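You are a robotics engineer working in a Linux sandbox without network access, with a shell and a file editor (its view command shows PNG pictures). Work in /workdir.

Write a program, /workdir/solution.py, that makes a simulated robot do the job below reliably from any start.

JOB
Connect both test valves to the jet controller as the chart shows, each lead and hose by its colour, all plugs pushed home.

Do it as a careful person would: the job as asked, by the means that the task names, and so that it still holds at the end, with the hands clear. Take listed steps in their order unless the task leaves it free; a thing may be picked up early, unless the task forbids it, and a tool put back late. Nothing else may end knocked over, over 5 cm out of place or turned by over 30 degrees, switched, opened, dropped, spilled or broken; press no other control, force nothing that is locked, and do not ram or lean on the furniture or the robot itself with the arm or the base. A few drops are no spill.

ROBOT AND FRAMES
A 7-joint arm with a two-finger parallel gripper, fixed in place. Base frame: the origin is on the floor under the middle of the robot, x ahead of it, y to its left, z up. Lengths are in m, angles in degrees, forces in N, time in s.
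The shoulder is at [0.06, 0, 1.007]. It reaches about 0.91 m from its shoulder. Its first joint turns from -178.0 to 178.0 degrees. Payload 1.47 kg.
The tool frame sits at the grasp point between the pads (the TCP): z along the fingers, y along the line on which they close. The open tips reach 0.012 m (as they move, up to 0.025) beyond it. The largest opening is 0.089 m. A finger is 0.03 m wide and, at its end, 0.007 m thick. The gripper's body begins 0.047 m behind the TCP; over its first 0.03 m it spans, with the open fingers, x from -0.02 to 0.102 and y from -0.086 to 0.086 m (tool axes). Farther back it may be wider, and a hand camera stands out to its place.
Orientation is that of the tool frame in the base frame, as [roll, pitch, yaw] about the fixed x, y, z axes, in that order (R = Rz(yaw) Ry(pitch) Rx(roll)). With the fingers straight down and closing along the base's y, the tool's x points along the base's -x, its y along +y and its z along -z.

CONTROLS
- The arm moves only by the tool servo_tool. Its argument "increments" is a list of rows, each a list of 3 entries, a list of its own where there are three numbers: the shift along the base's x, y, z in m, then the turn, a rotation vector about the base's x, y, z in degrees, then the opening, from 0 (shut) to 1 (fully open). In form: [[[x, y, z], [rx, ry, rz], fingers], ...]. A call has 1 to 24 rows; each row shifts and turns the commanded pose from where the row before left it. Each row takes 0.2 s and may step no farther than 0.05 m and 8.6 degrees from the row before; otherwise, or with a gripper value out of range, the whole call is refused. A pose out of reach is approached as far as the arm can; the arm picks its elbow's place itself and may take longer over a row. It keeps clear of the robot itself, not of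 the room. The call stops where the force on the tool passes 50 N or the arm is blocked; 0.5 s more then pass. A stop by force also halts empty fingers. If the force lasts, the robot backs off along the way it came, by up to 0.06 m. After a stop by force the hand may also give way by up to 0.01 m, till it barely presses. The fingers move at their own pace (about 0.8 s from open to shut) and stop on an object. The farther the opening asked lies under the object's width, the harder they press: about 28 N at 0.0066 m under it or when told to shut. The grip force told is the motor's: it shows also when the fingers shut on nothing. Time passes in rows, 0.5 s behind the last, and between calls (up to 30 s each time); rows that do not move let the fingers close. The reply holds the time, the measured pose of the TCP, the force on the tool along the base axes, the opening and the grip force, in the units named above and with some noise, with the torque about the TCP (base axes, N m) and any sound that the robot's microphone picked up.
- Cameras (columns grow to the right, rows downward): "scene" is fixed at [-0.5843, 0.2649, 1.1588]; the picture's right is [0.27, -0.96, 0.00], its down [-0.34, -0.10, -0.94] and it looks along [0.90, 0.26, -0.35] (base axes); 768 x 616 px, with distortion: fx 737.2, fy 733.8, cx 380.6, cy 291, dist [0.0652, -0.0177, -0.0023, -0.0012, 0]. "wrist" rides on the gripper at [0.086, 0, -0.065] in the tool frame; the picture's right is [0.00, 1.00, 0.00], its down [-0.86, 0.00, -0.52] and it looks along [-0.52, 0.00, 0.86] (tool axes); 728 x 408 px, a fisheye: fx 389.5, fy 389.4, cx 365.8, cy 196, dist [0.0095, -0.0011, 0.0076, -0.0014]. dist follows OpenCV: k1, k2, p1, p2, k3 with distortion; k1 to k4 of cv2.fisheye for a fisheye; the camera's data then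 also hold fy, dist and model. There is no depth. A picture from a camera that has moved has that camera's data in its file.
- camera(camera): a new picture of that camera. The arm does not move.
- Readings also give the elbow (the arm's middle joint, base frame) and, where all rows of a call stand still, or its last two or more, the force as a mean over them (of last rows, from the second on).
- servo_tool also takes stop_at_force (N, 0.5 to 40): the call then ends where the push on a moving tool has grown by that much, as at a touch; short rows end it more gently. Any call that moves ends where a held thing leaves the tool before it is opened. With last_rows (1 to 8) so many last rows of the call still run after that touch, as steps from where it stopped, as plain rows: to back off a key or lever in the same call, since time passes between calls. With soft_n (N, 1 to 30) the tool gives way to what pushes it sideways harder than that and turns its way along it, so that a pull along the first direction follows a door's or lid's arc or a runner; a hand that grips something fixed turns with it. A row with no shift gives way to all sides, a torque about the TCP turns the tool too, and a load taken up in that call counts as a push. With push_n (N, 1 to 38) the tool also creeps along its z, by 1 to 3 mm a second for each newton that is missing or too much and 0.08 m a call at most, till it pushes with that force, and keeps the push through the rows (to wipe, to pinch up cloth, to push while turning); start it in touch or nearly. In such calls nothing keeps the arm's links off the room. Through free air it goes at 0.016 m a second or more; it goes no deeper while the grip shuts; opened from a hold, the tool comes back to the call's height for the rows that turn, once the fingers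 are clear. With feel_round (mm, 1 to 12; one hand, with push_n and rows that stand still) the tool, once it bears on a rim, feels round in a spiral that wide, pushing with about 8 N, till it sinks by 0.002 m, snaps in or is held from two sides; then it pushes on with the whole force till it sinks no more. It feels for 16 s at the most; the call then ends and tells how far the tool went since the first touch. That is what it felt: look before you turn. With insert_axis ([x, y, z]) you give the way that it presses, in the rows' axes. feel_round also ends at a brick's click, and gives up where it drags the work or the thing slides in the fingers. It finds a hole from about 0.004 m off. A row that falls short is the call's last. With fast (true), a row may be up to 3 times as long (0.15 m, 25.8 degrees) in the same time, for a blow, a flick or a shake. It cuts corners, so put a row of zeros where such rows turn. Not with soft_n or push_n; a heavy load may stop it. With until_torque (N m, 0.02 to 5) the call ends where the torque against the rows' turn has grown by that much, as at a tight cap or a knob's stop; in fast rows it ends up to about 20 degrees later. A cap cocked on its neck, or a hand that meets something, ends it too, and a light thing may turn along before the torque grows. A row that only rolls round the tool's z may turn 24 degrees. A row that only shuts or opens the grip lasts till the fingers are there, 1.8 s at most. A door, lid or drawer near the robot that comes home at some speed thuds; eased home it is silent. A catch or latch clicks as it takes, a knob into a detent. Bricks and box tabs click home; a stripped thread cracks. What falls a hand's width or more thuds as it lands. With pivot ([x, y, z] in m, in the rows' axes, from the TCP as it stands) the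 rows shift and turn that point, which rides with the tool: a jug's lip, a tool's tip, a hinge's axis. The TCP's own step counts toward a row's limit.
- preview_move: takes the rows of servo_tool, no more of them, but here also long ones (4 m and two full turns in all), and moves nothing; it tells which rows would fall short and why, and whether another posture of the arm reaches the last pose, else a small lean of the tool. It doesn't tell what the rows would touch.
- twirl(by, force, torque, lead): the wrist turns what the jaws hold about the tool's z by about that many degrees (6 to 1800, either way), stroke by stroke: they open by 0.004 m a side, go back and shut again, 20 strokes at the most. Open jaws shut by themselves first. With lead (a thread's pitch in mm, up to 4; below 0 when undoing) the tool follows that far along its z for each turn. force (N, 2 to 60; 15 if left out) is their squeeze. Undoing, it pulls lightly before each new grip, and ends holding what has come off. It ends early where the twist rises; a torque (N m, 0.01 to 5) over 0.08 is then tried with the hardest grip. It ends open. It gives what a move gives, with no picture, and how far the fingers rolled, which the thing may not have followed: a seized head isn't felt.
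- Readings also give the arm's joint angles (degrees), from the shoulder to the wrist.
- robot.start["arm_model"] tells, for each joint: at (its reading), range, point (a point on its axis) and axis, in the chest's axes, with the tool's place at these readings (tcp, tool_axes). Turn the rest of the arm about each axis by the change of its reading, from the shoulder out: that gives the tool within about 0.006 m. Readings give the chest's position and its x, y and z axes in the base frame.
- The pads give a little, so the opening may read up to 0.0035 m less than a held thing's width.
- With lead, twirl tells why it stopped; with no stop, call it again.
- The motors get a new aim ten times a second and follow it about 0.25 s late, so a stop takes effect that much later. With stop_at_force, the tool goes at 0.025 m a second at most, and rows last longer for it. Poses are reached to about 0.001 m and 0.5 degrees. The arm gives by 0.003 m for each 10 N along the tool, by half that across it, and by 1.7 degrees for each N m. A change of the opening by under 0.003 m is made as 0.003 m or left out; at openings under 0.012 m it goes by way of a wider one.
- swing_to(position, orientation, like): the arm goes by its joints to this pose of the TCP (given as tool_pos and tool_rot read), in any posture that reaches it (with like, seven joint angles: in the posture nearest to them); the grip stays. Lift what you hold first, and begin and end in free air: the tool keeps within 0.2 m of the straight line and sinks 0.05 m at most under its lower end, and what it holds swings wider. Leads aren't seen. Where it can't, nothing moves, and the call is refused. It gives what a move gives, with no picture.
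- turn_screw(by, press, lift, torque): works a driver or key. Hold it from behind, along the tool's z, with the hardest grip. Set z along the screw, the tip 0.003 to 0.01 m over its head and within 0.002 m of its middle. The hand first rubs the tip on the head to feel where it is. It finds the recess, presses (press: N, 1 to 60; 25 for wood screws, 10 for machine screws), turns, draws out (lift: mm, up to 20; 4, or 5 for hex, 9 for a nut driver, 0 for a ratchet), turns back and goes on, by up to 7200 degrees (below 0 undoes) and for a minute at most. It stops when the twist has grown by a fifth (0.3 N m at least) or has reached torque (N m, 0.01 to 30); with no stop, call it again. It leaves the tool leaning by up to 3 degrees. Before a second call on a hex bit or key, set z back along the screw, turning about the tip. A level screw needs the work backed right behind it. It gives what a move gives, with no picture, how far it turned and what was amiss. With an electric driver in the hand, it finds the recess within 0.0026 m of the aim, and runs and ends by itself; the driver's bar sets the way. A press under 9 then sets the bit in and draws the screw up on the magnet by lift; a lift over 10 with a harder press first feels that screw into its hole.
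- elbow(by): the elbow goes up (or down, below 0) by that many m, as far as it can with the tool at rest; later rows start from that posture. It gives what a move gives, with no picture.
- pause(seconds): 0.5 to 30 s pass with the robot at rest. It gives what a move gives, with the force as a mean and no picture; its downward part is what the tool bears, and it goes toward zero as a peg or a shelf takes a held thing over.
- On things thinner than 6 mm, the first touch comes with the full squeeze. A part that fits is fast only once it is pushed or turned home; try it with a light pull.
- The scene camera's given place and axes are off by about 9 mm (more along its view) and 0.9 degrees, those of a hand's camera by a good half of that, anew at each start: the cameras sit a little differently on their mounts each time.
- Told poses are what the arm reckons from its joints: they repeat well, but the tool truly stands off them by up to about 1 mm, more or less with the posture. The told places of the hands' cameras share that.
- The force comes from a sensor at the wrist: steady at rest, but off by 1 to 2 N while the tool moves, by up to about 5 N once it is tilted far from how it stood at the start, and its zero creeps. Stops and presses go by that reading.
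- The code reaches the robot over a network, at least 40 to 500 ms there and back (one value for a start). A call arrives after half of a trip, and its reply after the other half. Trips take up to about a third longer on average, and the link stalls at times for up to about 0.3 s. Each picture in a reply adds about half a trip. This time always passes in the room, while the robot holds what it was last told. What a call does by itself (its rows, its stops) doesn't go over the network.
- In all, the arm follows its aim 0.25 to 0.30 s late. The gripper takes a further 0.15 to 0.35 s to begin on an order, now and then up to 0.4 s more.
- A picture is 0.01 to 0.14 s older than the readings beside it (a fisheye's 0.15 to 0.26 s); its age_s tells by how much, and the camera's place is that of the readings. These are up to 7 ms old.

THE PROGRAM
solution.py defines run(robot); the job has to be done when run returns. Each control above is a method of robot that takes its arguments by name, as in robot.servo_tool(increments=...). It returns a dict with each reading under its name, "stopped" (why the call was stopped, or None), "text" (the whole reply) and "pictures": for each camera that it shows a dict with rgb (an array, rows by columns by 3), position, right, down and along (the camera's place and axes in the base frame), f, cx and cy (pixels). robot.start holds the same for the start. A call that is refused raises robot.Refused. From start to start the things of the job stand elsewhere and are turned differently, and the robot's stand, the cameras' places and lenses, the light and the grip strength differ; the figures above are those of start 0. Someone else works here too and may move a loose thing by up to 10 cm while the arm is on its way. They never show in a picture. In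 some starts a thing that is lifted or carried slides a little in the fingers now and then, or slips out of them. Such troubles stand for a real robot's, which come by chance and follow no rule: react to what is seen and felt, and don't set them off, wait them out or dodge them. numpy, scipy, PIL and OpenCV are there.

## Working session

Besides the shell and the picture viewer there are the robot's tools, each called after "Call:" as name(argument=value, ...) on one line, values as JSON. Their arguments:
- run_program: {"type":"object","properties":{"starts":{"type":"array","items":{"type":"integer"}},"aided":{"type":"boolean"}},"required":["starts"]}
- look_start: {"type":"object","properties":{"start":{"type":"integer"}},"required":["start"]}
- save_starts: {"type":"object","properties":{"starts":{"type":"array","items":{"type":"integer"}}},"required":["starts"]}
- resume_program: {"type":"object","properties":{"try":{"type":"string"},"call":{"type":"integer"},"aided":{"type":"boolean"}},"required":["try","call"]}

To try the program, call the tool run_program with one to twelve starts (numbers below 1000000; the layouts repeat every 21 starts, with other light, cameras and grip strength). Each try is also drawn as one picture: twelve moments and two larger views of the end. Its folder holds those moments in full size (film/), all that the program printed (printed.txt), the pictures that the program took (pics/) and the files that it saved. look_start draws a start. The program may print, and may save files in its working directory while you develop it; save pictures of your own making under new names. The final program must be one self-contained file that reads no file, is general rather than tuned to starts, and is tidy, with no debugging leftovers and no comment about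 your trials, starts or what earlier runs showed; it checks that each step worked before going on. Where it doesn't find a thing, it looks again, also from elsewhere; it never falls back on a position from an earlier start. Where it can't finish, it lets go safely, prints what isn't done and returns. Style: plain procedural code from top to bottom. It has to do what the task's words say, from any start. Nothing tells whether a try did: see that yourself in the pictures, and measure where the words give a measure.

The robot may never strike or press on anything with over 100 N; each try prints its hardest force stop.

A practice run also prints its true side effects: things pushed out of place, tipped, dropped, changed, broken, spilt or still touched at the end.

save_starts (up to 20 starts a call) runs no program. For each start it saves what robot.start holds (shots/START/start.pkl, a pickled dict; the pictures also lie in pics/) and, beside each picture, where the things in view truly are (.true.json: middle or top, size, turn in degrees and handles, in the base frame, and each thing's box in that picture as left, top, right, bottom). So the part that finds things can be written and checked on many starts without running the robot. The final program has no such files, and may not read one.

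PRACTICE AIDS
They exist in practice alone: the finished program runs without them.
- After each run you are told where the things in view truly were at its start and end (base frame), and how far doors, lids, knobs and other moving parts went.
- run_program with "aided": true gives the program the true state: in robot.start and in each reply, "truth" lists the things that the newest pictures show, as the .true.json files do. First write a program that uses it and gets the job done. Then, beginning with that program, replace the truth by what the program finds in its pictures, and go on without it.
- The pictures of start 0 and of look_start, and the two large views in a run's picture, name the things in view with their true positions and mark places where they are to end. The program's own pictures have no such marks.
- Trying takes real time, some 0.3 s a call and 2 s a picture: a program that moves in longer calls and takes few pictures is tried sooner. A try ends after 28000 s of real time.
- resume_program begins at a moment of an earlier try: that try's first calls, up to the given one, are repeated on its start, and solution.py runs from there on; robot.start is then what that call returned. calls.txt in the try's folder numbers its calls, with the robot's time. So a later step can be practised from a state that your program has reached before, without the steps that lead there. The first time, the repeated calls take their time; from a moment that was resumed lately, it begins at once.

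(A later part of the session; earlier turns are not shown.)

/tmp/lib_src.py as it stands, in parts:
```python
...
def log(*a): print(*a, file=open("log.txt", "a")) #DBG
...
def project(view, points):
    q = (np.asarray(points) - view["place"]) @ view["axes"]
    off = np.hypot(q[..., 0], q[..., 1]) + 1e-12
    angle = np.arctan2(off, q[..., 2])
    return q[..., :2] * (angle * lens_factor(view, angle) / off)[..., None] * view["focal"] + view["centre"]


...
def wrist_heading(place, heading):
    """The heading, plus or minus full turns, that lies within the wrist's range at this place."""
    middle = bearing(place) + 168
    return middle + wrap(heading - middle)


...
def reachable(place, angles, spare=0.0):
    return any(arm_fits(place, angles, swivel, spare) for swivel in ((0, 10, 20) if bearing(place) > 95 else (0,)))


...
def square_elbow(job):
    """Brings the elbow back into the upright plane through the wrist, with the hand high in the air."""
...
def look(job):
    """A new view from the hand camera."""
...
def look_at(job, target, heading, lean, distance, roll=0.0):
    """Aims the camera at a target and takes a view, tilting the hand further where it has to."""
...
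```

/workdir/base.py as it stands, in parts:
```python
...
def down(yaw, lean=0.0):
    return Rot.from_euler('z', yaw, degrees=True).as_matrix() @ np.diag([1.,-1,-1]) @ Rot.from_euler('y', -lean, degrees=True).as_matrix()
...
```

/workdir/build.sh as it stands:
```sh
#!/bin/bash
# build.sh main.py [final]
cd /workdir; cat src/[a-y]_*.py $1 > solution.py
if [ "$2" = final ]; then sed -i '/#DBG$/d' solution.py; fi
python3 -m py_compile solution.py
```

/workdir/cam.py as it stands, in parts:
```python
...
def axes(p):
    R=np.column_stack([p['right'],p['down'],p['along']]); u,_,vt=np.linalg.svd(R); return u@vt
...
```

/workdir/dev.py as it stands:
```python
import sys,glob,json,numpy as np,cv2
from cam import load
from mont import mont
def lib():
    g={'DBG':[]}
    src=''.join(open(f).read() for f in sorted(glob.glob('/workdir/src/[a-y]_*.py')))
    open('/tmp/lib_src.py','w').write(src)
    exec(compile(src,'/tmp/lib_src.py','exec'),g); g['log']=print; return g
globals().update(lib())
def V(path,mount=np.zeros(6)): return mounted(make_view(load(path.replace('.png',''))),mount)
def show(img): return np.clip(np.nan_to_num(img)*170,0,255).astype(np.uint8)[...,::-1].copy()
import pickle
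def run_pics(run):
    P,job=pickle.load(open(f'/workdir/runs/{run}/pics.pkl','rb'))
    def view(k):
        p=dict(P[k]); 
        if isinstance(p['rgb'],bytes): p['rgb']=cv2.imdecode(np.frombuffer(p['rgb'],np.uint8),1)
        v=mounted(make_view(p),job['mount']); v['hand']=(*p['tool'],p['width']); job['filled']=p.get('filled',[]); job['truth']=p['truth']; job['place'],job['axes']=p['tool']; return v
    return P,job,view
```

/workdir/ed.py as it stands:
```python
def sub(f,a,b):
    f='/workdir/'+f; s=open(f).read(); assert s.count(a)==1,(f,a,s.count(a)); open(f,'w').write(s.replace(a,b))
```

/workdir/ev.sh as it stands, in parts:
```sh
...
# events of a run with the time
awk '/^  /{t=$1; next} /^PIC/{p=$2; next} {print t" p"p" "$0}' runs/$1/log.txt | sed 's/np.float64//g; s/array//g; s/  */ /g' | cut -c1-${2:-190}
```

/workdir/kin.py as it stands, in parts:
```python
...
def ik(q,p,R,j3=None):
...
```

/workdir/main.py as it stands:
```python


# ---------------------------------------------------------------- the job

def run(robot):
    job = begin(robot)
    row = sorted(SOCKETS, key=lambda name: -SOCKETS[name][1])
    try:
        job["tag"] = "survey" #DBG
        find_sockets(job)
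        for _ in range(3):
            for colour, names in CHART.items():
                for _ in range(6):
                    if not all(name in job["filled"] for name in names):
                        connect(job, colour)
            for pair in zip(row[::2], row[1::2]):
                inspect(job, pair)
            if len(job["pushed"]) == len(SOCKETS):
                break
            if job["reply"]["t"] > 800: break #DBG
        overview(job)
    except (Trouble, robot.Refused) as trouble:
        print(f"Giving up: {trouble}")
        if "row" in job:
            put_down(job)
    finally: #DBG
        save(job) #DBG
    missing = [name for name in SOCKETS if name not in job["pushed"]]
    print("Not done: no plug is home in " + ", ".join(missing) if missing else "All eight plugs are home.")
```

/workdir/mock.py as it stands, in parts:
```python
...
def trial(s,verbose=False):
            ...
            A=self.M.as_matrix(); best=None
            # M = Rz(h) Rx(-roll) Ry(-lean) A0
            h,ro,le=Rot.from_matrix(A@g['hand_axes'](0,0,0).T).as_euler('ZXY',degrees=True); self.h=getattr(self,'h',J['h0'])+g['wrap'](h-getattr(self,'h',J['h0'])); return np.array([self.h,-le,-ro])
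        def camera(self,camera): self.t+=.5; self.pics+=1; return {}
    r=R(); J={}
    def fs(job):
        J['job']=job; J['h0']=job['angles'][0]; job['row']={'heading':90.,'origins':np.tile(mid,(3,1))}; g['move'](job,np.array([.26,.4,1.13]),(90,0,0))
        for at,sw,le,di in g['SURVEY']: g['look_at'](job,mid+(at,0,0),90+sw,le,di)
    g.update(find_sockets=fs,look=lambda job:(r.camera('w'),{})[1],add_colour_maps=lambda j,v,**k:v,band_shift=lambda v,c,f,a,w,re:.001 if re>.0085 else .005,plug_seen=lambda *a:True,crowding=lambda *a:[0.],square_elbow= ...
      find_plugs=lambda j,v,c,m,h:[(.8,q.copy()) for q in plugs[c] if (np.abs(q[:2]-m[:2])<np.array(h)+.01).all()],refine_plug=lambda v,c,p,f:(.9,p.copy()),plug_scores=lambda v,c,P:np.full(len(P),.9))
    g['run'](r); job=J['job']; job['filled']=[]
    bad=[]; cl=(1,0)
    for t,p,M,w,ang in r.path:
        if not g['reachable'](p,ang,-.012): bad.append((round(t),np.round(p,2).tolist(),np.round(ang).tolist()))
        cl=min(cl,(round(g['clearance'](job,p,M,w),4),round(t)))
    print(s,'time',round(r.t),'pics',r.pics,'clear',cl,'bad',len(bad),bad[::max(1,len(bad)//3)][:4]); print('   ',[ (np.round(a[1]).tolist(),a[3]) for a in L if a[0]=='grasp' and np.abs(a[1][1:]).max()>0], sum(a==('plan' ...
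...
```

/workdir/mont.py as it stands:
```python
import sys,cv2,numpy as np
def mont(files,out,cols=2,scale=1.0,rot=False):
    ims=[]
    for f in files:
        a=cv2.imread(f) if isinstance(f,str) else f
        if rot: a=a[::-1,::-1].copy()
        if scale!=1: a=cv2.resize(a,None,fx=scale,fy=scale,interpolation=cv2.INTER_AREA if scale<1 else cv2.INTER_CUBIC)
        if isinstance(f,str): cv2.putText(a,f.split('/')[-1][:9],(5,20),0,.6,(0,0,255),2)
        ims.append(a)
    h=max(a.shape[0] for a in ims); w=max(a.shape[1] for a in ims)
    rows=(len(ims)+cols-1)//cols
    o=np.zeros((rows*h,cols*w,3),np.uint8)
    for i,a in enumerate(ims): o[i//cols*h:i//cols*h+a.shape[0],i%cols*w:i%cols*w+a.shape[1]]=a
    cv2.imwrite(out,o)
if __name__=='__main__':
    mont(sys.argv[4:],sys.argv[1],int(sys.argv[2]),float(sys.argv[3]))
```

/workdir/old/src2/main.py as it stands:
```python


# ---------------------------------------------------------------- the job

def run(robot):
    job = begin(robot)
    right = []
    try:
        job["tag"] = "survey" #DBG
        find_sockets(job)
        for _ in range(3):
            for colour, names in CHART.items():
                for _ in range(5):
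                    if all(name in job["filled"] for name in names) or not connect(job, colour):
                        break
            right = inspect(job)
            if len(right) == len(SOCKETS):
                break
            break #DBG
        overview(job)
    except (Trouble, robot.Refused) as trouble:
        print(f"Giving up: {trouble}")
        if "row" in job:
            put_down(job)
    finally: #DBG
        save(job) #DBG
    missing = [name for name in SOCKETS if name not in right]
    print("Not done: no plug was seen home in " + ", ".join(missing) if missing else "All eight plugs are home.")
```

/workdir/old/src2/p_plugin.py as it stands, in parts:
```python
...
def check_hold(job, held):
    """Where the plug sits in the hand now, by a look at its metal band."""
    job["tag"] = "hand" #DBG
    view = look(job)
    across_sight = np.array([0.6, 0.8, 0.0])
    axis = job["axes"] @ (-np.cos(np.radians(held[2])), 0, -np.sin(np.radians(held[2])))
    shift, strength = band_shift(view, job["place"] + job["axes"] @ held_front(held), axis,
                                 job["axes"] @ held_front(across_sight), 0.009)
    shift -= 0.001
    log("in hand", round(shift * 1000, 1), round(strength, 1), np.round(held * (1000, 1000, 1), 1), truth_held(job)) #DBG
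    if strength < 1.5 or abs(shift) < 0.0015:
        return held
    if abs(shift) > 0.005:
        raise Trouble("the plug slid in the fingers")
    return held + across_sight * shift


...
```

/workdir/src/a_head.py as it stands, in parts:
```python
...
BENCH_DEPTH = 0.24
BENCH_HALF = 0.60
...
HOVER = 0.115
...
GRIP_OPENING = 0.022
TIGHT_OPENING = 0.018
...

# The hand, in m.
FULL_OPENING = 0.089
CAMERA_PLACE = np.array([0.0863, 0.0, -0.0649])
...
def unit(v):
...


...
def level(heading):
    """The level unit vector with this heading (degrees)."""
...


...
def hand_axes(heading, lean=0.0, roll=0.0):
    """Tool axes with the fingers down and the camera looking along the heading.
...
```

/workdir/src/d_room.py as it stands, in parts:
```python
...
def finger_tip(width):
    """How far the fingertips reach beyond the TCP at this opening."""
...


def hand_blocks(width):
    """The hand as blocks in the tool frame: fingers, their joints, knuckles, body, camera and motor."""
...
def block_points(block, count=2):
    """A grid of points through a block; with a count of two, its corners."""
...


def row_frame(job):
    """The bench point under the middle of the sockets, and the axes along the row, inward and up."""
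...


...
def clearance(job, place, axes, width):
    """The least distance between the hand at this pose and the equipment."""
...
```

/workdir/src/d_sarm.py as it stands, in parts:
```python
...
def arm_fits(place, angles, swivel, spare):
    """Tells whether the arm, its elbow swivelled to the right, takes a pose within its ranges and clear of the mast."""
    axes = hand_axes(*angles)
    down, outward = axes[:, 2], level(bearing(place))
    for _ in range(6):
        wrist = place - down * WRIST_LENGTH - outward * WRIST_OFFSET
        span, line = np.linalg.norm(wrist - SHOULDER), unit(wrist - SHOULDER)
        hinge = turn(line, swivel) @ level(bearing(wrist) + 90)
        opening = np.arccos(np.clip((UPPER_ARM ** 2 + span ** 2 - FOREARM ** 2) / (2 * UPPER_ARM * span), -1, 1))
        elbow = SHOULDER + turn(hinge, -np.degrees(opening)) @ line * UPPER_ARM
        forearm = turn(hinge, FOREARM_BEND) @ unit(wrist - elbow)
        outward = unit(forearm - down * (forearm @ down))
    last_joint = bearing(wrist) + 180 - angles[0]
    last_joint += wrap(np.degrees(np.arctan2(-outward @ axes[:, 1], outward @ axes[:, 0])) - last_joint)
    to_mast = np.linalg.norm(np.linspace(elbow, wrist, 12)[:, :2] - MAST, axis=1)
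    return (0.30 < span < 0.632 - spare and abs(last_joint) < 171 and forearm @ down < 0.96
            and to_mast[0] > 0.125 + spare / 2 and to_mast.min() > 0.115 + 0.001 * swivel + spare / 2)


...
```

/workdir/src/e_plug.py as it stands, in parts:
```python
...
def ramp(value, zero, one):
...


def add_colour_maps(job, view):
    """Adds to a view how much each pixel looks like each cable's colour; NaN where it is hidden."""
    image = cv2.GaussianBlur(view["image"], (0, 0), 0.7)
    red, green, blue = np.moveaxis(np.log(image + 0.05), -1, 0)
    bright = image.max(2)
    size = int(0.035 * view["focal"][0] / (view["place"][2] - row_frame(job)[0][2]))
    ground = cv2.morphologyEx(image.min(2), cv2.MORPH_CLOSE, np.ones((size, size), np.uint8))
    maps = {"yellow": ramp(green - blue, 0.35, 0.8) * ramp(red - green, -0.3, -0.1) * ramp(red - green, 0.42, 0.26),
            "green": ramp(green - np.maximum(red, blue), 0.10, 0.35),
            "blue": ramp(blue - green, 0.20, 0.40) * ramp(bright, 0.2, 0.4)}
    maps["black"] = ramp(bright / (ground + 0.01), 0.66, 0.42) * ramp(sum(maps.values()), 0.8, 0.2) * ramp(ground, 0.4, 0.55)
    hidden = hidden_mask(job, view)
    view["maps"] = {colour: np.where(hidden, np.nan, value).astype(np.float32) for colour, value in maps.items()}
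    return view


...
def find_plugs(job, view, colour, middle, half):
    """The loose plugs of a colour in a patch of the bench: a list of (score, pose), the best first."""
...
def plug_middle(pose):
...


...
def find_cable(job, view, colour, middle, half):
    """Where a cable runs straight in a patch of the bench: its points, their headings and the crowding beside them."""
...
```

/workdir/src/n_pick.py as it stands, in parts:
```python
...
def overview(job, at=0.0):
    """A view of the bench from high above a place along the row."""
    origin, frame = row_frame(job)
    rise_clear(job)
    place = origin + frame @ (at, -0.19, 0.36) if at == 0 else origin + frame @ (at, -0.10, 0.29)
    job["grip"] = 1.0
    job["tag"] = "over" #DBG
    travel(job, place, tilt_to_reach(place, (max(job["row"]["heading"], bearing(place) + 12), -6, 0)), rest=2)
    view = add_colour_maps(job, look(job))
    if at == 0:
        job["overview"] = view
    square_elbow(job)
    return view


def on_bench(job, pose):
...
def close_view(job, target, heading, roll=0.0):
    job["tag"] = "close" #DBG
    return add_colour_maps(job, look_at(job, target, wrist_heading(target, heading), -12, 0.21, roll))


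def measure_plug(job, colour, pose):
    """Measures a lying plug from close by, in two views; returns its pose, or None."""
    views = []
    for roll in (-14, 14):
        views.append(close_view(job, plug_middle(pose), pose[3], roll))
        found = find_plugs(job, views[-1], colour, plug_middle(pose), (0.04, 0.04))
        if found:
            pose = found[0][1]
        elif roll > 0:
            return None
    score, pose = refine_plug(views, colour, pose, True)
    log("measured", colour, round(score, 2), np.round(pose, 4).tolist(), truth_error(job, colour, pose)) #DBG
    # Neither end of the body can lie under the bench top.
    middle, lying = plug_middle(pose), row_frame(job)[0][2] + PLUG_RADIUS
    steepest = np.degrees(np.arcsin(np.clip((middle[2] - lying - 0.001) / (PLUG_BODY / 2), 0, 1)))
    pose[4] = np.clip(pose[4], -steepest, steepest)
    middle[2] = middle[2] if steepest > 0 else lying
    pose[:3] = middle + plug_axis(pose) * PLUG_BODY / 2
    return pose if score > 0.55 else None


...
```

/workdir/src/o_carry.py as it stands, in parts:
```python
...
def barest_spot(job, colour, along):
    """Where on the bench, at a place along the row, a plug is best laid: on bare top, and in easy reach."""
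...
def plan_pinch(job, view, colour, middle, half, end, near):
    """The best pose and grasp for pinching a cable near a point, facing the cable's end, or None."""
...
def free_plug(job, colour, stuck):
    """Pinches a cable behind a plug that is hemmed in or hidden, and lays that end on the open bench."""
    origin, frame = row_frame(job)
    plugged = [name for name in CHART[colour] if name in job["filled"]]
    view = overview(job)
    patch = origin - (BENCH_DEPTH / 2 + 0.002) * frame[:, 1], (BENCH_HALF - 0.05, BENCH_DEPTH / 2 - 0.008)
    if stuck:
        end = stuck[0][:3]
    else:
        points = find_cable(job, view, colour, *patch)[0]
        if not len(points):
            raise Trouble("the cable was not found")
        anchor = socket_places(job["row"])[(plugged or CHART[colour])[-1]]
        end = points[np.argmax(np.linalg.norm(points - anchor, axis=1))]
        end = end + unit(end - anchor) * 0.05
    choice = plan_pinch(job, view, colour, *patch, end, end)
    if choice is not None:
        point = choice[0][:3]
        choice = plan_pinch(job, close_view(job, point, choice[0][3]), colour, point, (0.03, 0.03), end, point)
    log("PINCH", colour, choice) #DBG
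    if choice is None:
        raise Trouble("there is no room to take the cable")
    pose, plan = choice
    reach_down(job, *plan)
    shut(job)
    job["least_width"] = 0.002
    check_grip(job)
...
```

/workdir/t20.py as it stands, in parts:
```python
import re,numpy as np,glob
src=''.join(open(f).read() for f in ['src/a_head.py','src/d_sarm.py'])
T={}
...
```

```bash
cd /workdir && python3 mock.py 0 2>&1 | sed 's/np.float64//g' | grep -v -E "^(touch|in hand|pressed|FOUND|measured|held)" | cut -c1-200 | head -30
```

```text
CONNECT green VALVE B AIR
plan (array([0.11999452, 0.4926859 , 0.76456362]), array([178.,   0.,   0.]), 0.022)
grasp [178.   0.   0.] depth 9.0
LAY [-0.123 -0.13   0.   ] [90. 45.  0.]
HOME VALVE B AIR snap -5.0 [0. 0. 0.]
CONNECT green AIR 2
plan (array([0.143     , 0.455     , 0.76456362]), array([180.,   0.,   0.]), 0.022)
grasp [180.   0.   0.] depth 9.0
HOME AIR 2 snap -5.0 [0. 0. 0.]
CONNECT black VALVE B TRIG
plan (array([0.0199507 , 0.37794076, 0.76456362]), array([186.,   0.,   0.]), 0.022)
grasp [186.   0.   0.] depth 9.0
LAY [-0.202 -0.13   0.   ] [105.  45.   0.]
HOME VALVE B TRIG snap -5.0 [0. 0. 0.]
CONNECT black TRIG 2
plan (array([0.064     , 0.455     , 0.76456362]), array([180.,   0.,   0.]), 0.022)
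grasp [180.   0.   0.] depth 9.0
HOME TRIG 2 snap -5.0 [0. 0. 0.]
CONNECT yellow TRIG 1
plan None
plan None
Traceback (most recent call last):
  File "/workdir/mock.py", line 55, in <module>
    for s in sys.argv[1:]: trial(int(s),len(sys.argv)==2)
                           ~~~~~^^^^^^^^^^^^^^^^^^^^^^^^^
  File "/workdir/mock.py", line 49, in trial
    g['run'](r); job=J['job']; job['filled']=[]
    ~~~~~~~~^^^
  File "solution.py", line 1296, in run
    connect(job, colour)
```

```bash
cd /workdir && cat > t22.py <<'EOF'
from dev import *
job={'row':{'heading':90.,'origins':np.tile([.25,.585,.785],(3,1))},'filled':['AIR 2','VALVE B AIR','TRIG 2','VALVE B TRIG']}
pose=np.array([.076,.544,.747,178,0]); floor=.74
for lean in (0,6):
  for roll in (6,9,12,15,18):
    angles=np.array([178,lean,roll]); axes=hand_axes(*angles); opening=GRIP_OPENING if abs(roll)<10 else TIGHT_OPENING
    point=pose[:3]; tips = np.concatenate([block_points(block) for block in hand_blocks(opening)[[0, 5]]])
    to_floor = ((point + tips @ axes.T)[:, 2].min() - floor) / -axes[2, 2]
    place = point + axes[:, 2] * min(to_floor, 0.008 - finger_tip(opening))
    print(lean,roll,round(to_floor+finger_tip(opening),4),[reachable(place - axes[:, 2] * up, angles) for up in (0, HOVER)],[round(clearance(job, place - axes[:, 2] * up, axes, opening),4) for up in (0,.02,.05)])
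import kin
print(kin.ik([90,20,0,120,0,30,90],place,axes,0)[0].round())
EOF
python3 t22.py | sed 's/np.float64//g; s/np.//g'
```

```text
0 6 0.0051 [True, True] [(-0.0152), (0.0025), (0.0142)]
0 9 0.0042 [True, True] [(-0.0113), (0.0063), (0.0191)]
0 12 0.0038 [True, True] [(-0.0058), (0.0095), (0.0251)]
0 15 0.003 [False, True] [(-0.0016), (0.0129), (0.0306)]
0 18 0.0022 [False, True] [(0.0029), (0.0174), (0.0361)]
6 6 0.0036 [True, True] [(-0.0111), (0.003), (0.0159)]
6 9 0.0027 [True, True] [(-0.0095), (0.007), (0.0208)]
6 12 0.0022 [True, True] [(-0.005), (0.0108), (0.0268)]
6 15 0.0014 [False, True] [(-0.0007), (0.0144), (0.0322)]
6 18 0.0006 [False, True] [(0.0039), (0.019), (0.0377)]
[ 89.  24.   0. 128.  30.  11.  62.]
```

```bash
cd /workdir && python3 - <<'EOF'
from ed import sub
sub('src/d_sarm.py','''        outward = unit(forearm - down * (forearm @ down))
''','''        outward = unit(forearm - down * (forearm @ down)) * (1 if forearm[2] < down[2] + 2 else 1)
''')
sub('src/d_sarm.py',''' * (1 if forearm[2] < down[2] + 2 else 1)
''','''
        outward *= np.sign(outward @ np.cross(down, hinge) + 1e-9)
''')
sub('src/d_sarm.py',' and forearm @ down < 0.96\n','\n')
EOF
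python3 -c "
import numpy as np; print(np.cross([0,0,-1],[0,1,0]))"; ./build.sh main.py && time python3 mock.py 0 3 6 7 8 10 12 15 18 2>&1 | sed 's/np.float64//g' | cut -c1-330
```

```text
[1 0 0]
All eight plugs are home.
0 time 441 pics 48 clear ((0.0024), 243) bad 0 []
    [([181.0, 0.0, 18.0], (4.1))] 0
All eight plugs are home.
3 time 464 pics 50 clear ((0.0049), 47) bad 0 []
    [([170.0, 0.0, 15.0], (4.9))] 1
All eight plugs are home.
6 time 439 pics 48 clear ((0.004), 76) bad 0 []
    [([181.0, 0.0, 15.0], (4.9))] 0
All eight plugs are home.
7 time 440 pics 48 clear ((0.004), 315) bad 12 [(286, [0.09, 0.57, 0.87], [90.0, 0.0, -6.0]), (288, [0.12, 0.52, 0.98], [90.0, -3.0, -3.0]), (329, [0.08, 0.49, 1.02], [90.0, -4.0, -8.0])]
    [([182.0, 0.0, 15.0], (4.9))] 0
All eight plugs are home.
8 time 445 pics 48 clear ((0.0048), 319) bad 5 [(42, [0.14, 0.32, 0.86], [224.0, -6.0, -15.0]), (42, [0.15, 0.32, 0.86], [224.0, -3.0, -11.0]), (42, [0.16, 0.31, 0.86], [224.0, -0.0, -6.0]), (43, [0.17, 0.31, 0.86], [224.0, 3.0, -1.0])]
    [([224.0, 18.0, 0.0], (5.6))] 0
All eight plugs are home.
10 time 443 pics 48 clear ((0.0044), 245) bad 0 []
    [([177.0, -6.0, 0.0], (7.3)), ([183.0, 0.0, -9.0], (6.2))] 0
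All eight plugs are home.
12 time 435 pics 48 clear ((0.0035), 241) bad 5 [(324, [-0.02, 0.45, 0.92], [90.0, -1.0, -16.0]), (324, [0.01, 0.44, 0.94], [90.0, -2.0, -13.0]), (325, [0.03, 0.42, 0.97], [90.0, -2.0, -11.0]), (325, [0.05, 0.41, 1.0], [90.0, -3.0, -9.0])]
    [([186.0, 0.0, -3.0], (8.1)), ([175.0, 0.0, 18.0], (4.1)), ([180.0, 0.0, -3.0], (8.1)), ([176.0, 6.0, -6.0], (5.7)), ([180.0, 0.0, -3.0], (8.1))] 0
All eight plugs are home.
15 time 436 pics 48 clear ((0.0041), 312) bad 5 [(324, [-0.02, 0.45, 0.92], [90.0, -1.0, -16.0]), (325, [0.01, 0.44, 0.94], [90.0, -2.0, -14.0]), (325, [0.03, 0.42, 0.97], [90.0, -2.0, -11.0]), (325, [0.05, 0.41, 1.0], [90.0, -3.0, -9.0])]
    [([184.0, 0.0, 6.0], (7.1)), ([180.0, 0.0, -3.0], (8.1)), ([181.0, 0.0, -12.0], (5.7)), ([180.0, 0.0, -3.0], (8.1))] 0
Traceback (most recent call last):
  File "/workdir/mock.py", line 55, in <module>
    for s in sys.argv[1:]: trial(int(s),len(sys.argv)==2)
                           ~~~~~^^^^^^^^^^^^^^^^^^^^^^^^^
  File "/workdir/mock.py", line 49, in trial
    g['run'](r); job=J['job']; job['filled']=[]
    ~~~~~~~~^^^
  File "solution.py", line 1297, in run
    connect(job, colour)
    ~~~~~~~^^^^^^^^^^^^^
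  File "solution.py", line 1222, in connect
    free_plug(job, colour, stuck)
    ~~~~~~~~~^^^^^^^^^^^^^^^^^^^^
  File "solution.py", line 1086, in free_plug
    points = find_cable(job, view, colour, *patch)[0]
             ~~~~~~~~~~^^^^^^^^^^^^^^^^^^^^^^^^^^^
  File "solution.py", line 572, in find_cable
    points = grid[read_map(view, colour, grid) > 0.6][:20000]
                  ~~~~~~~~^^^^^^^^^^^^^^^^^^^^
  File "solution.py", line 441, in read_map
    uv = project(view, points).astype(np.float32)
         ~~~~~~~^^^^^^^^^^^^^^
  File "solution.py", line 161, in project
    q = (np.asarray(points) - view["place"]) @ view["axes"]
                              ~~~~^^^^^^^^^
KeyError: 'place'
real	0m39.017s
user	0m38.647s
sys	0m0.544s
```

```bash
cd /workdir && sed -i 's/bearing(place) + 12), -6, 0/bearing(place) + 22), -6, 0/' src/n_pick.py && ./build.sh main.py; python3 mock.py 18 2>&1 | sed 's/np.float64//g' | grep -E "^(CONNECT|FOUND|plan N|TROUB|A )" | tail -6 | cut -c1-200
cat > t23.py <<'EOF'
from dev import *
import time
ims=[]
for run,k,colour,anch in (('014_start3',12,'green',1),('014_start3',21,'black',1),('014_start3',30,'yellow',0),('014_start7',31,'yellow',1),('014_start0',20,'black',1),('014_start6',36,'black',1)):
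    P,job,view=run_pics(run); v=add_colour_maps(job,view(k)); job['overview']=v
    origin,frame=row_frame(job); t=time.time()
    patch = origin - (BENCH_DEPTH / 2 + 0.002) * frame[:, 1], (BENCH_HALF - 0.05, BENCH_DEPTH / 2 - 0.008)
    pts,h,cr=find_cable(job,v,colour,*patch); im=show(v['image'])
    for p,c in zip(project(v,pts),cr): im[int(round(p[1])),int(round(p[0]))]=(255,0,255) if c<.08 else (0,0,255)
    F=[p for s,p in find_plugs(job,v,colour,origin-.06*frame[:,1],(BENCH_HALF,.21)) if on_bench(job,p)]
    end=min(F[:2],key=lambda p:p[0])[:3] if anch==0 else F[0][:3]
    ch=plan_pinch(job,v,colour,*patch,end,end)
    if ch:
        a,b=project(v,np.array([ch[0][:3],ch[0][:3]+level(ch[0][3])*.03])).astype(int); cv2.arrowedLine(im,tuple(a),tuple(b),(0,128,255),2)
    for al in (-.39,-.2,-.12):
        s=barest_spot(job,colour,al); cv2.circle(im,tuple(project(v,s).astype(int)),5,(255,0,0),1)
    print(run,k,len(pts),ch and (ch[0].round(3),ch[1][1].round()),round(time.time()-t,1)); ims.append(im[40:300])
mont(ims,'v/a.png',2,1.1)
EOF
python3 t23.py
```

```text
CONNECT black VALVE B TRIG
FOUND black [(0.8, [-0.207, -0.12, 0.007], 180)]
CONNECT black TRIG 2
FOUND black []
FOUND black []
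FOUND black []
014_start3 12 258 (array([  0.236,   0.525,   0.746, 152.097,   0.   ]), array([152.,   0.,   6.])) 0.5
014_start3 21 328 (array([1.16e-01, 5.37e-01, 7.46e-01, 1.62e+02, 0.00e+00]), array([162.,   0.,   0.])) 0.2
014_start3 30 44 (array([  0.46 ,   0.457,   0.746, 191.633,   0.   ]), array([192.,   0.,   0.])) 0.2
014_start7 31 31 None 0.1
014_start0 20 246 (array([1.60000e-01, 4.38000e-01, 7.44000e-01, 1.62362e+02, 0.00000e+00]), array([162.,   0.,   0.])) 0.2
014_start6 36 152 (array([  0.328,   0.519,   0.744, 105.068,   0.   ]), array([105.,   0.,   6.])) 0.3
```

View /workdir/v/a.png

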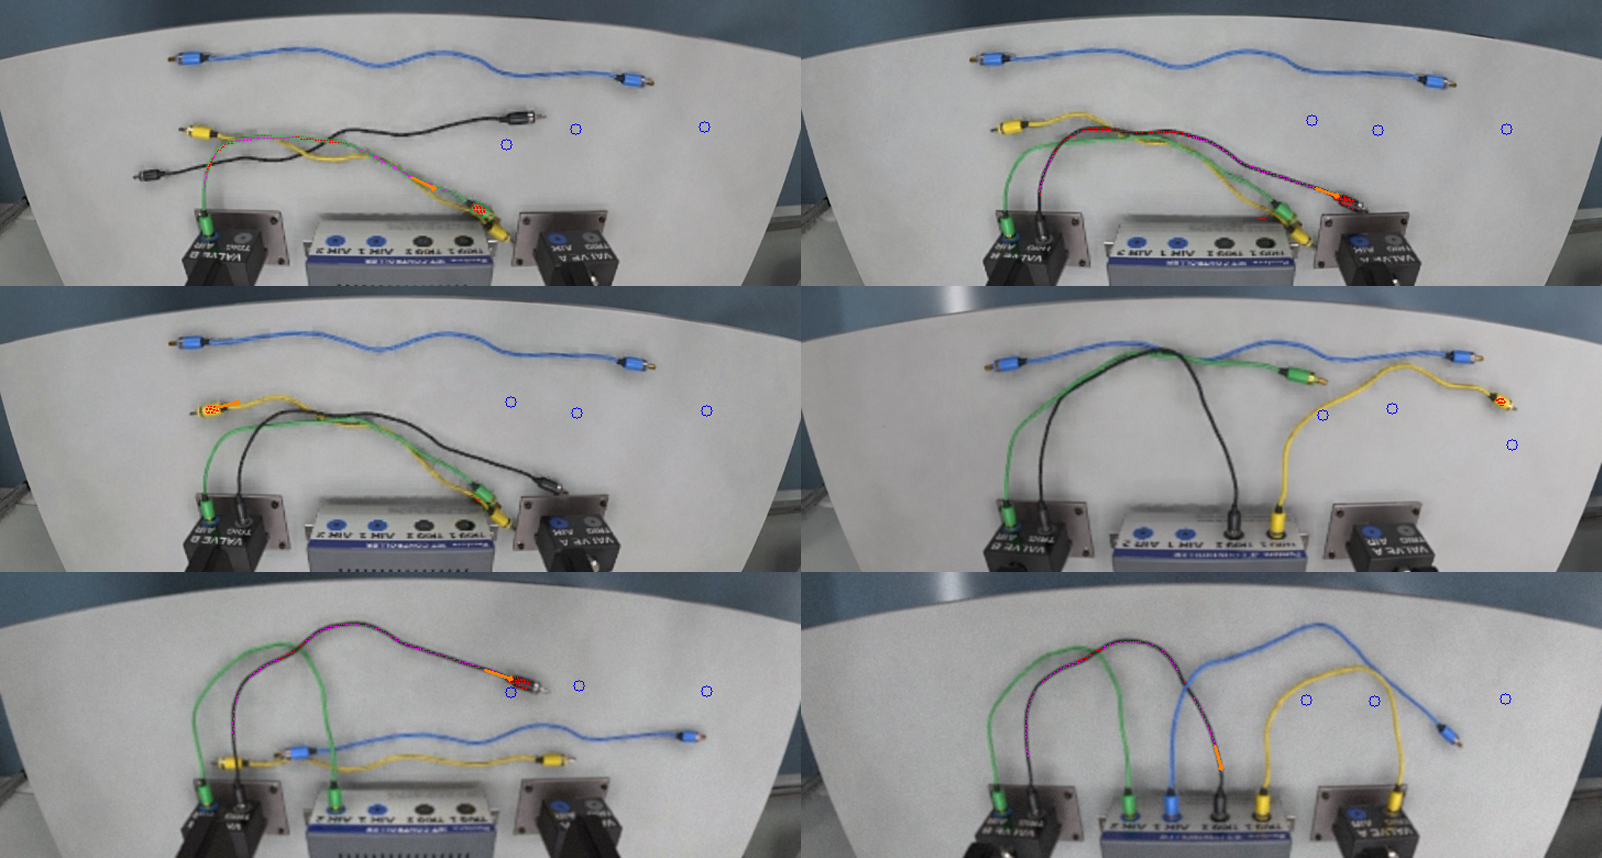

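```bash
cd /workdir && cat > t24.py <<'EOF'
from dev import *
from skimage.morphology import skeletonize
EOF
cat > t24.py <<'EOF'
from dev import *
ims=[]
for run in ('014_start0','014_start3','014_start6','014_start7'):
    P,job,view=run_pics(run); k=[i for i,p in enumerate(P) if p['tag']=='over'][0]; v=view(k)
    image = cv2.GaussianBlur(v["image"], (0, 0), 0.7); r,g,b=np.moveaxis(np.log(image + 0.05), -1, 0)
    o=run
    for n,m in (('y',np.minimum(r,g)-b),('g',g-np.maximum(r,b)),('b',b-g)):
        cols=m[60:215,230:480].max(0); o+=f' {n} {np.percentile(cols,[10,50,90]).round(2)} bg {np.percentile(m[120:200,620:660],[50,99.9]).round(2)}'
    print(o)
EOF
python3 t24.py; ls runs/004_start1; sed -n 1,12p t5.py | cut -c1-200
```

```text
014_start0 y [0.06 0.43 0.5 ] bg [-0.01  0.1 ] g [0.21 0.24 0.3 ] bg [-0.01  0.  ] b [0.03 0.3  0.35] bg [0.01 0.54]
014_start3 y [0.01 0.56 0.64] bg [-0.01  0.01] g [0.25 0.29 0.35] bg [-0.01  0.01] b [0.32 0.34 0.37] bg [0.01 0.01]
014_start6 y [0.14 0.45 0.54] bg [-0.01  0.  ] g [0.21 0.24 0.26] bg [-0.01  0.  ] b [0.31 0.33 0.36] bg [0.   0.02]
014_start7 y [0.01 0.11 0.52] bg [-0.    0.01] g [0.25 0.28 0.32] bg [-0.    0.01] b [0.32 0.35 0.37] bg [0.   0.01]
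calls.txt
film
film.png
pics
printed.txt
solution.py
from dev import *
import pickle
ims=[]
for s in (0,6,9):
    P,job=pickle.load(open(f'runs/005_start{s}/pics.pkl','rb'))
    for t in P[-1]['truth']+P[-2]['truth']:
        if 'plug' not in t['name']: continue
        c=np.array(t['centre']); h=t['yaw']-90
        if abs(wrap(h))>90: h+=180
        if c[0]<job['row']['origins'][1][0]: h+=180
        a=level(h); l=np.cross(UP,a)
        vs=[mounted(make_view(p),job['mount']) for p in P]
```

```bash
cd /workdir && python3 - <<'EOF'
from ed import sub
sub('src/e_plug.py','''def add_colour_maps(job, view):
    """Adds to a view how much each pixel looks like each cable's colour; NaN where it is hidden."""''','''def with_maps(job, view, gain=1.0):
    """The view with maps of how much each pixel looks like each cable's colour; NaN where it is hidden."""''')
sub('src/e_plug.py','''    maps = {"yellow": ramp(green - blue, 0.35, 0.8) * ramp(red - green, -0.3, -0.1) * ramp(red - green, 0.42, 0.26),
            "green": ramp(green - np.maximum(red, blue), 0.10, 0.35),
            "blue": ramp(blue - green, 0.20, 0.40) * ramp(bright, 0.2, 0.4)}''','''    yellowish = ramp(red - green, -0.3, -0.1) * ramp(red - green, 0.42, 0.26)
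    maps = {"yellow": ramp(gain * (green - blue), 0.35, 0.8) * yellowish,
            "green": ramp(gain * (green - np.maximum(red, blue)), 0.10, 0.35),
            "blue": ramp(gain * (blue - green), 0.20, 0.40) * ramp(bright, 0.2, 0.4)}''')
sub('src/e_plug.py','''    view["maps"] = {colour: np.where(hidden, np.nan, value).astype(np.float32) for colour, value in maps.items()}
    return view''','''    return dict(view, maps={colour: np.where(hidden, np.nan, value).astype(np.float32) for colour, value in maps.items()})''')
sub('src/a_head.py','''
# The hand, in m.''','''# A thin cable shows paler than a plug, by about this factor.
CABLE_GAIN = 2.0

# The hand, in m.''')
sub('src/n_pick.py','''    view = add_colour_maps(job, look(job))
    if at == 0:
        job["overview"] = view
    square_elbow(job)
    return view''','''    view = look(job)
    if at == 0:
        job["overview"] = with_maps(job, view, CABLE_GAIN)
    square_elbow(job)
    return with_maps(job, view)''')
sub('src/n_pick.py','return add_colour_maps(job, look_at(job, target, wrist_heading(target, heading), -12, 0.21, roll))','return look_at(job, target, wrist_heading(target, heading), -12, 0.21, roll)')
sub('src/n_pick.py','views.append(close_view(job, plug_middle(pose), pose[3], roll))','views.append(with_maps(job, close_view(job, plug_middle(pose), pose[3], roll)))')
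sub('src/o_carry.py','    view = overview(job)\n','    view = with_maps(job, overview(job), CABLE_GAIN)\n')
sub('src/o_carry.py','''        choice = plan_pinch(job, close_view(job, point, choice[0][3]), colour, point, (0.03, 0.03), end, point)''','''        view = with_maps(job, close_view(job, point, choice[0][3]), CABLE_GAIN)
        choice = plan_pinch(job, view, colour, point, (0.03, 0.03), end, point)''')
sub('mock.py','add_colour_maps=lambda j,v,**k:v','with_maps=lambda j,v,*k:v')
sub('t23.py',"v=add_colour_maps(job,view(k))","v=with_maps(job,view(k),2.)")
sub('t23.py',"find_plugs(job,v,colour","find_plugs(job,with_maps(job,v),colour")
sub('t23.py',"('014_start6',36,'black',1)","('014_start6',36,'blue',1)")
EOF
python3 t23.py; ./build.sh main.py; python3 mock.py 7 15 | sed 's/np.float64//g' | cut -c1-200
```

```text
014_start3 12 667 (array([  0.242,   0.521,   0.746, 149.574,   0.   ]), array([150.,   0.,   3.])) 0.2
014_start3 21 289 (array([1.16e-01, 5.37e-01, 7.46e-01, 1.62e+02, 0.00e+00]), array([162.,   0.,   0.])) 0.2
014_start3 30 348 (array([  0.218,   0.535,   0.746, 133.824,   0.   ]), array([134.,   6.,   0.])) 0.6
014_start7 31 469 (array([-1.52000e-01,  4.72000e-01,  7.43000e-01,  1.72673e+02,
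        0.00000e+00]), array([173.,   0.,   0.])) 0.2
014_start0 20 236 (array([1.60000e-01, 4.38000e-01, 7.44000e-01, 1.62362e+02, 0.00000e+00]), array([162.,   0.,   0.])) 0.2
014_start6 36 621 (array([8.40000e-02, 4.75000e-01, 7.44000e-01, 1.46224e+02, 0.00000e+00]), array([146.,   0.,   0.])) 0.2
All eight plugs are home.
7 time 439 pics 48 clear ((0.004), 314) bad 4 [(285, [0.09, 0.57, 0.87], [90.0, -0.0, -6.0]), (286, [0.09, 0.57, 0.89], [90.0, -0.0, -6.0]), (423, [-0.01, 0.57, 0.87], [90.0, -0.0, -15.0]), (423, [-0.
    [([182.0, 0.0, 15.0], (4.9))] 0
All eight plugs are home.
15 time 434 pics 48 clear ((0.0041), 310) bad 0 []
    [([184.0, 0.0, 6.0], (7.1)), ([180.0, 0.0, -3.0], (8.1)), ([181.0, 0.0, -12.0], (5.7)), ([180.0, 0.0, -3.0], (8.1))] 0
```

View /workdir/v/a.png

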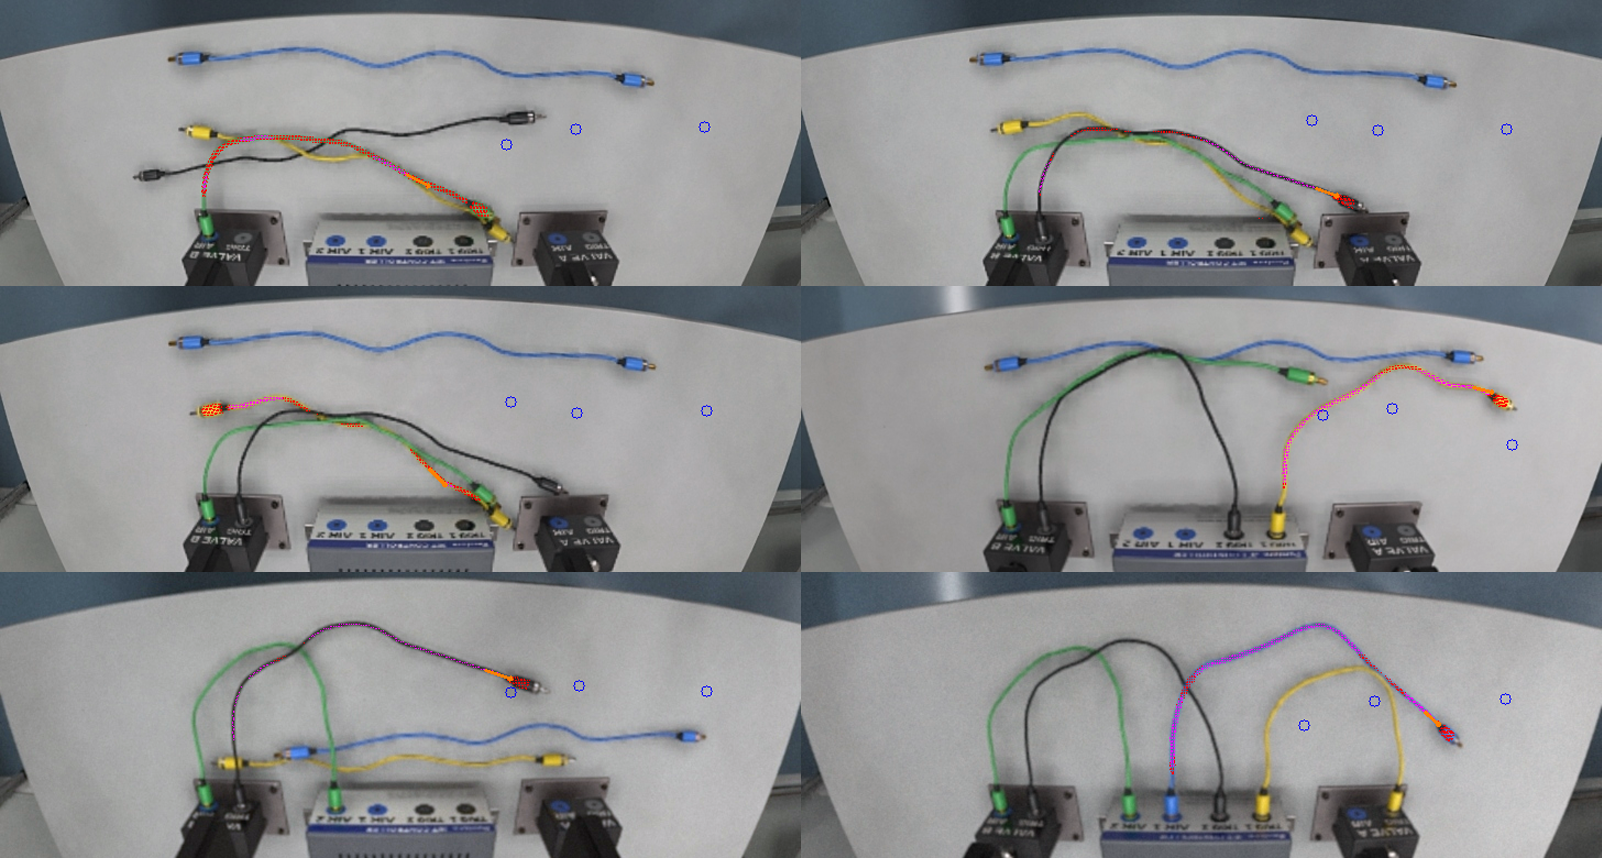

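Call:
run_program(starts=[3,7,12,8], aided=true)

```text
start 3: the program ran to its end; ended at 1073 s after 651 calls; force stops 0; side effects: none; picture: runs/016_start3/film.png
truly, at the start (base frame, m): blue air hose middle [0.234, 0.393, 0.743]; blue hose plug middle [-0.013, 0.403, 0.747], turned 88.0 degrees; blue hose plug middle [0.482, 0.38, 0.747], turned 88.0 degrees; black trigger lead middle [0.343, 0.488, 0.743]; black plug middle [0.117, 0.452, 0.747], turned 96.0 degrees; black plug middle [0.57, 0.523, 0.747], turned 96.0 degrees; green air hose middle [0.19, 0.501, 0.744]; green hose plug middle [-0.018, 0.541, 0.747], turned -100.0 degrees; green hose plug middle [0.394, 0.444, 0.747], turned 70.0 degrees; yellow trigger lead middle [0.296, 0.512, 0.744]; yellow plug middle [0.128, 0.601, 0.747], turned 48.0 degrees; yellow plug middle [0.484, 0.466, 0.747], turned -100.0 degrees
truly, at the end (base frame, m): blue air hose middle [0.165, 0.451, 0.76]; blue hose plug middle [0.276, 0.573, 0.785], turned 133.0 degrees; blue hose plug middle [0.067, 0.573, 0.785], turned -4.0 degrees; black trigger lead middle [0.275, 0.494, 0.772]; black plug middle [0.433, 0.573, 0.785], turned 37.0 degrees; black plug middle [0.221, 0.551, 0.747], turned -7.0 degrees; green air hose middle [0.399, 0.465, 0.762]; green hose plug middle [0.477, 0.573, 0.785], turned 179.0 degrees; green hose plug middle [0.322, 0.573, 0.785], turned -179.0 degrees; yellow trigger lead middle [0.119, 0.481, 0.776]; yellow plug middle [0.178, 0.573, 0.785], turned -179.0 degrees; yellow plug middle [0.023, 0.573, 0.785], turned 180.0 degrees
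black to TRIG 2: it slipped out of the fingers
black to TRIG 2: it slipped out of the fingers
black to TRIG 2: it slipped out of the fingers
black to TRIG 2: it slipped out of the fingers
black to TRIG 2: it slipped out of the fingers
black to TRIG 2: the cable is caught
black to TRIG 2: the cable is caught
Not done: no plug is home in TRIG 2

start 7: the program ran to its end; ended at 1110 s after 651 calls; force stops 0; side effects: blue hose a on the floor; blue hose b on the floor; picture: runs/016_start7/film.png
truly, at the start (base frame, m): blue air hose middle [0.12, 0.448, 0.743]; blue hose plug middle [-0.128, 0.438, 0.747], turned 92.0 degrees; blue hose plug middle [0.368, 0.455, 0.747], turned 92.0 degrees; black trigger lead middle [0.266, 0.496, 0.743]; black plug middle [0.036, 0.488, 0.747], turned 92.0 degrees; black plug middle [0.496, 0.501, 0.747], turned 92.0 degrees; green air hose middle [0.235, 0.564, 0.743]; green hose plug middle [0.024, 0.546, 0.747], turned 95.0 degrees; green hose plug middle [0.447, 0.579, 0.747], turned -86.0 degrees; yellow trigger lead middle [0.133, 0.594, 0.743]; yellow plug middle [-0.061, 0.586, 0.747], turned 92.0 degrees; yellow plug middle [0.327, 0.599, 0.747], turned 93.0 degrees
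truly, at the end (base frame, m): blue air hose middle [0.547, 0.308, 0.003]; blue hose plug middle [0.779, 0.395, 0.007], turned -73.0 degrees; blue hose plug middle [0.307, 0.247, 0.007], turned -87.0 degrees; black trigger lead middle [0.309, 0.44, 0.723]; black plug middle [0.333, 0.623, 0.785], turned -33.0 degrees; black plug middle [0.294, 0.376, 0.54], turned -129.0 degrees; green air hose middle [0.299, 0.516, 0.762]; green hose plug middle [0.377, 0.623, 0.785], turned 135.0 degrees; green hose plug middle [0.222, 0.623, 0.785], turned -179.0 degrees; yellow trigger lead middle [-0.003, 0.526, 0.762]; yellow plug middle [0.078, 0.623, 0.785], turned 180.0 degrees; yellow plug middle [-0.077, 0.623, 0.785], turned 178.0 degrees
The elbow stays as it is: it found no way there; nothing moved
black to TRIG 2: the cable is caught
A black plug was not taken: a place to look from is out of reach
black to TRIG 2: it slipped out of the fingers
A black plug was not taken: a place is out of reach
black to TRIG 2: the cable is caught
The elbow stays as it is: it found no way there; nothing moved
black to TRIG 2: the cable is caught
A black plug was not taken: a place to look from is out of reach
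black to TRIG 2: it slipped out of the fingers
blue to AIR 1: the cable was not found
blue to AIR 1: the cable was not found
The elbow stays as it is: it found no way there; nothing moved
blue to AIR 1: the cable was not found
The elbow stays as it is: it found no way there; nothing moved
blue to AIR 1: the cable was not found
The elbow stays as it is: it found no way there; nothing moved
blue to AIR 1: the cable was not found
The elbow stays as it is: it found no way there; nothing moved
blue to AIR 1: the cable was not found
The elbow stays as it is: it found no way there; nothing moved
black to TRIG 2: the cable is caught
black to TRIG 2: the cable is caught
A black plug was not taken: a place is out of reach
black to TRIG 2: the cable is caught
The elbow stays as it is: it found no way there; nothing moved
A black plug was not taken: a place to look from is out of reach
black to TRIG 2: it slipped out of the fingers
The elbow stays as it is: it found no way there; nothing moved
A black plug was not taken: a place to look from is out of reach
black to TRIG 2: it slipped out of the fingers
The elbow stays as it is: it found no way there; nothing moved
A black plug was not taken: a place to look from is out of reach
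black to TRIG 2: it slipped out of the fingers
The elbow stays as it is: it found no way there; nothing moved
blue to AIR 1: the cable was not found
The elbow stays as it is: it found no way there; nothing moved
blue to AIR 1: the cable was not found
blue to AIR 1: the cable was not found
blue to AIR 1: the cable was not found
blue to AIR 1: the cable was not found
blue to AIR 1: the cable was not found
Not done: no plug is home in VALVE A AIR, TRIG 2, AIR 1

start 12: the program ran to its end; ended at 580 s after 341 calls; force stops 0; side effects: none; picture: runs/016_start12/film.png
truly, at the start (base frame, m): blue air hose middle [0.062, 0.353, 0.743]; blue hose plug middle [-0.185, 0.368, 0.747], turned 86.0 degrees; blue hose plug middle [0.31, 0.337, 0.747], turned 87.0 degrees; black trigger lead middle [0.128, 0.387, 0.743]; black plug middle [-0.101, 0.373, 0.747], turned 94.0 degrees; black plug middle [0.358, 0.397, 0.747], turned 94.0 degrees; green air hose middle [0.042, 0.431, 0.743]; green hose plug middle [-0.169, 0.406, 0.747], turned 96.0 degrees; green hose plug middle [0.253, 0.452, 0.747], turned -84.0 degrees; yellow trigger lead middle [0.131, 0.479, 0.743]; yellow plug middle [-0.062, 0.493, 0.747], turned 85.0 degrees; yellow plug middle [0.325, 0.461, 0.747], turned 86.0 degrees
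truly, at the end (base frame, m): blue air hose middle [0.066, 0.44, 0.765]; blue hose plug middle [-0.033, 0.523, 0.785], turned 0.0 degrees; blue hose plug middle [0.176, 0.523, 0.785], turned -180.0 degrees; black trigger lead middle [0.227, 0.411, 0.76]; black plug middle [0.333, 0.523, 0.785], turned 169.0 degrees; black plug middle [0.124, 0.523, 0.785], turned -178.0 degrees; green air hose middle [0.292, 0.417, 0.761]; green hose plug middle [0.377, 0.523, 0.785], turned 4.0 degrees; green hose plug middle [0.222, 0.523, 0.785], turned -178.0 degrees; yellow trigger lead middle [-0.001, 0.427, 0.762]; yellow plug middle [0.078, 0.523, 0.785], turned 180.0 degrees; yellow plug middle [-0.077, 0.523, 0.785], turned 179.0 degrees
All eight plugs are home.

start 8: the program ran to its end; ended at 511 s after 319 calls; force stops 1, the hardest at 50 N; side effects: none; picture: runs/016_start8/film.png
truly, at the start (base frame, m): blue air hose middle [0.136, 0.349, 0.743]; blue hose plug middle [-0.111, 0.364, 0.747], turned 87.0 degrees; blue hose plug middle [0.384, 0.331, 0.747], turned 86.0 degrees; black trigger lead middle [0.283, 0.385, 0.743]; black plug middle [0.053, 0.389, 0.747], turned 89.0 degrees; black plug middle [0.513, 0.379, 0.747], turned 89.0 degrees; green air hose middle [0.309, 0.404, 0.744]; green hose plug middle [0.149, 0.289, 0.746], turned 134.0 degrees; green hose plug middle [0.513, 0.423, 0.747], turned -94.0 degrees; yellow trigger lead middle [0.127, 0.458, 0.743]; yellow plug middle [-0.064, 0.424, 0.747], turned 100.0 degrees; yellow plug middle [0.319, 0.489, 0.747], turned 101.0 degrees
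truly, at the end (base frame, m): blue air hose middle [0.12, 0.4, 0.761]; blue hose plug middle [0.226, 0.523, 0.785], turned 4.0 degrees; blue hose plug middle [0.017, 0.523, 0.785], turned 3.0 degrees; black trigger lead middle [0.282, 0.411, 0.76]; black plug middle [0.383, 0.523, 0.785], turned 110.0 degrees; black plug middle [0.174, 0.523, 0.785], turned 180.0 degrees; green air hose middle [0.346, 0.416, 0.761]; green hose plug middle [0.427, 0.523, 0.785], turned 1.0 degrees; green hose plug middle [0.272, 0.523, 0.785], turned -179.0 degrees; yellow trigger lead middle [0.047, 0.426, 0.762]; yellow plug middle [0.128, 0.523, 0.785], turned 171.0 degrees; yellow plug middle [-0.027, 0.523, 0.785], turned 178.0 degrees
All eight plugs are home.
```

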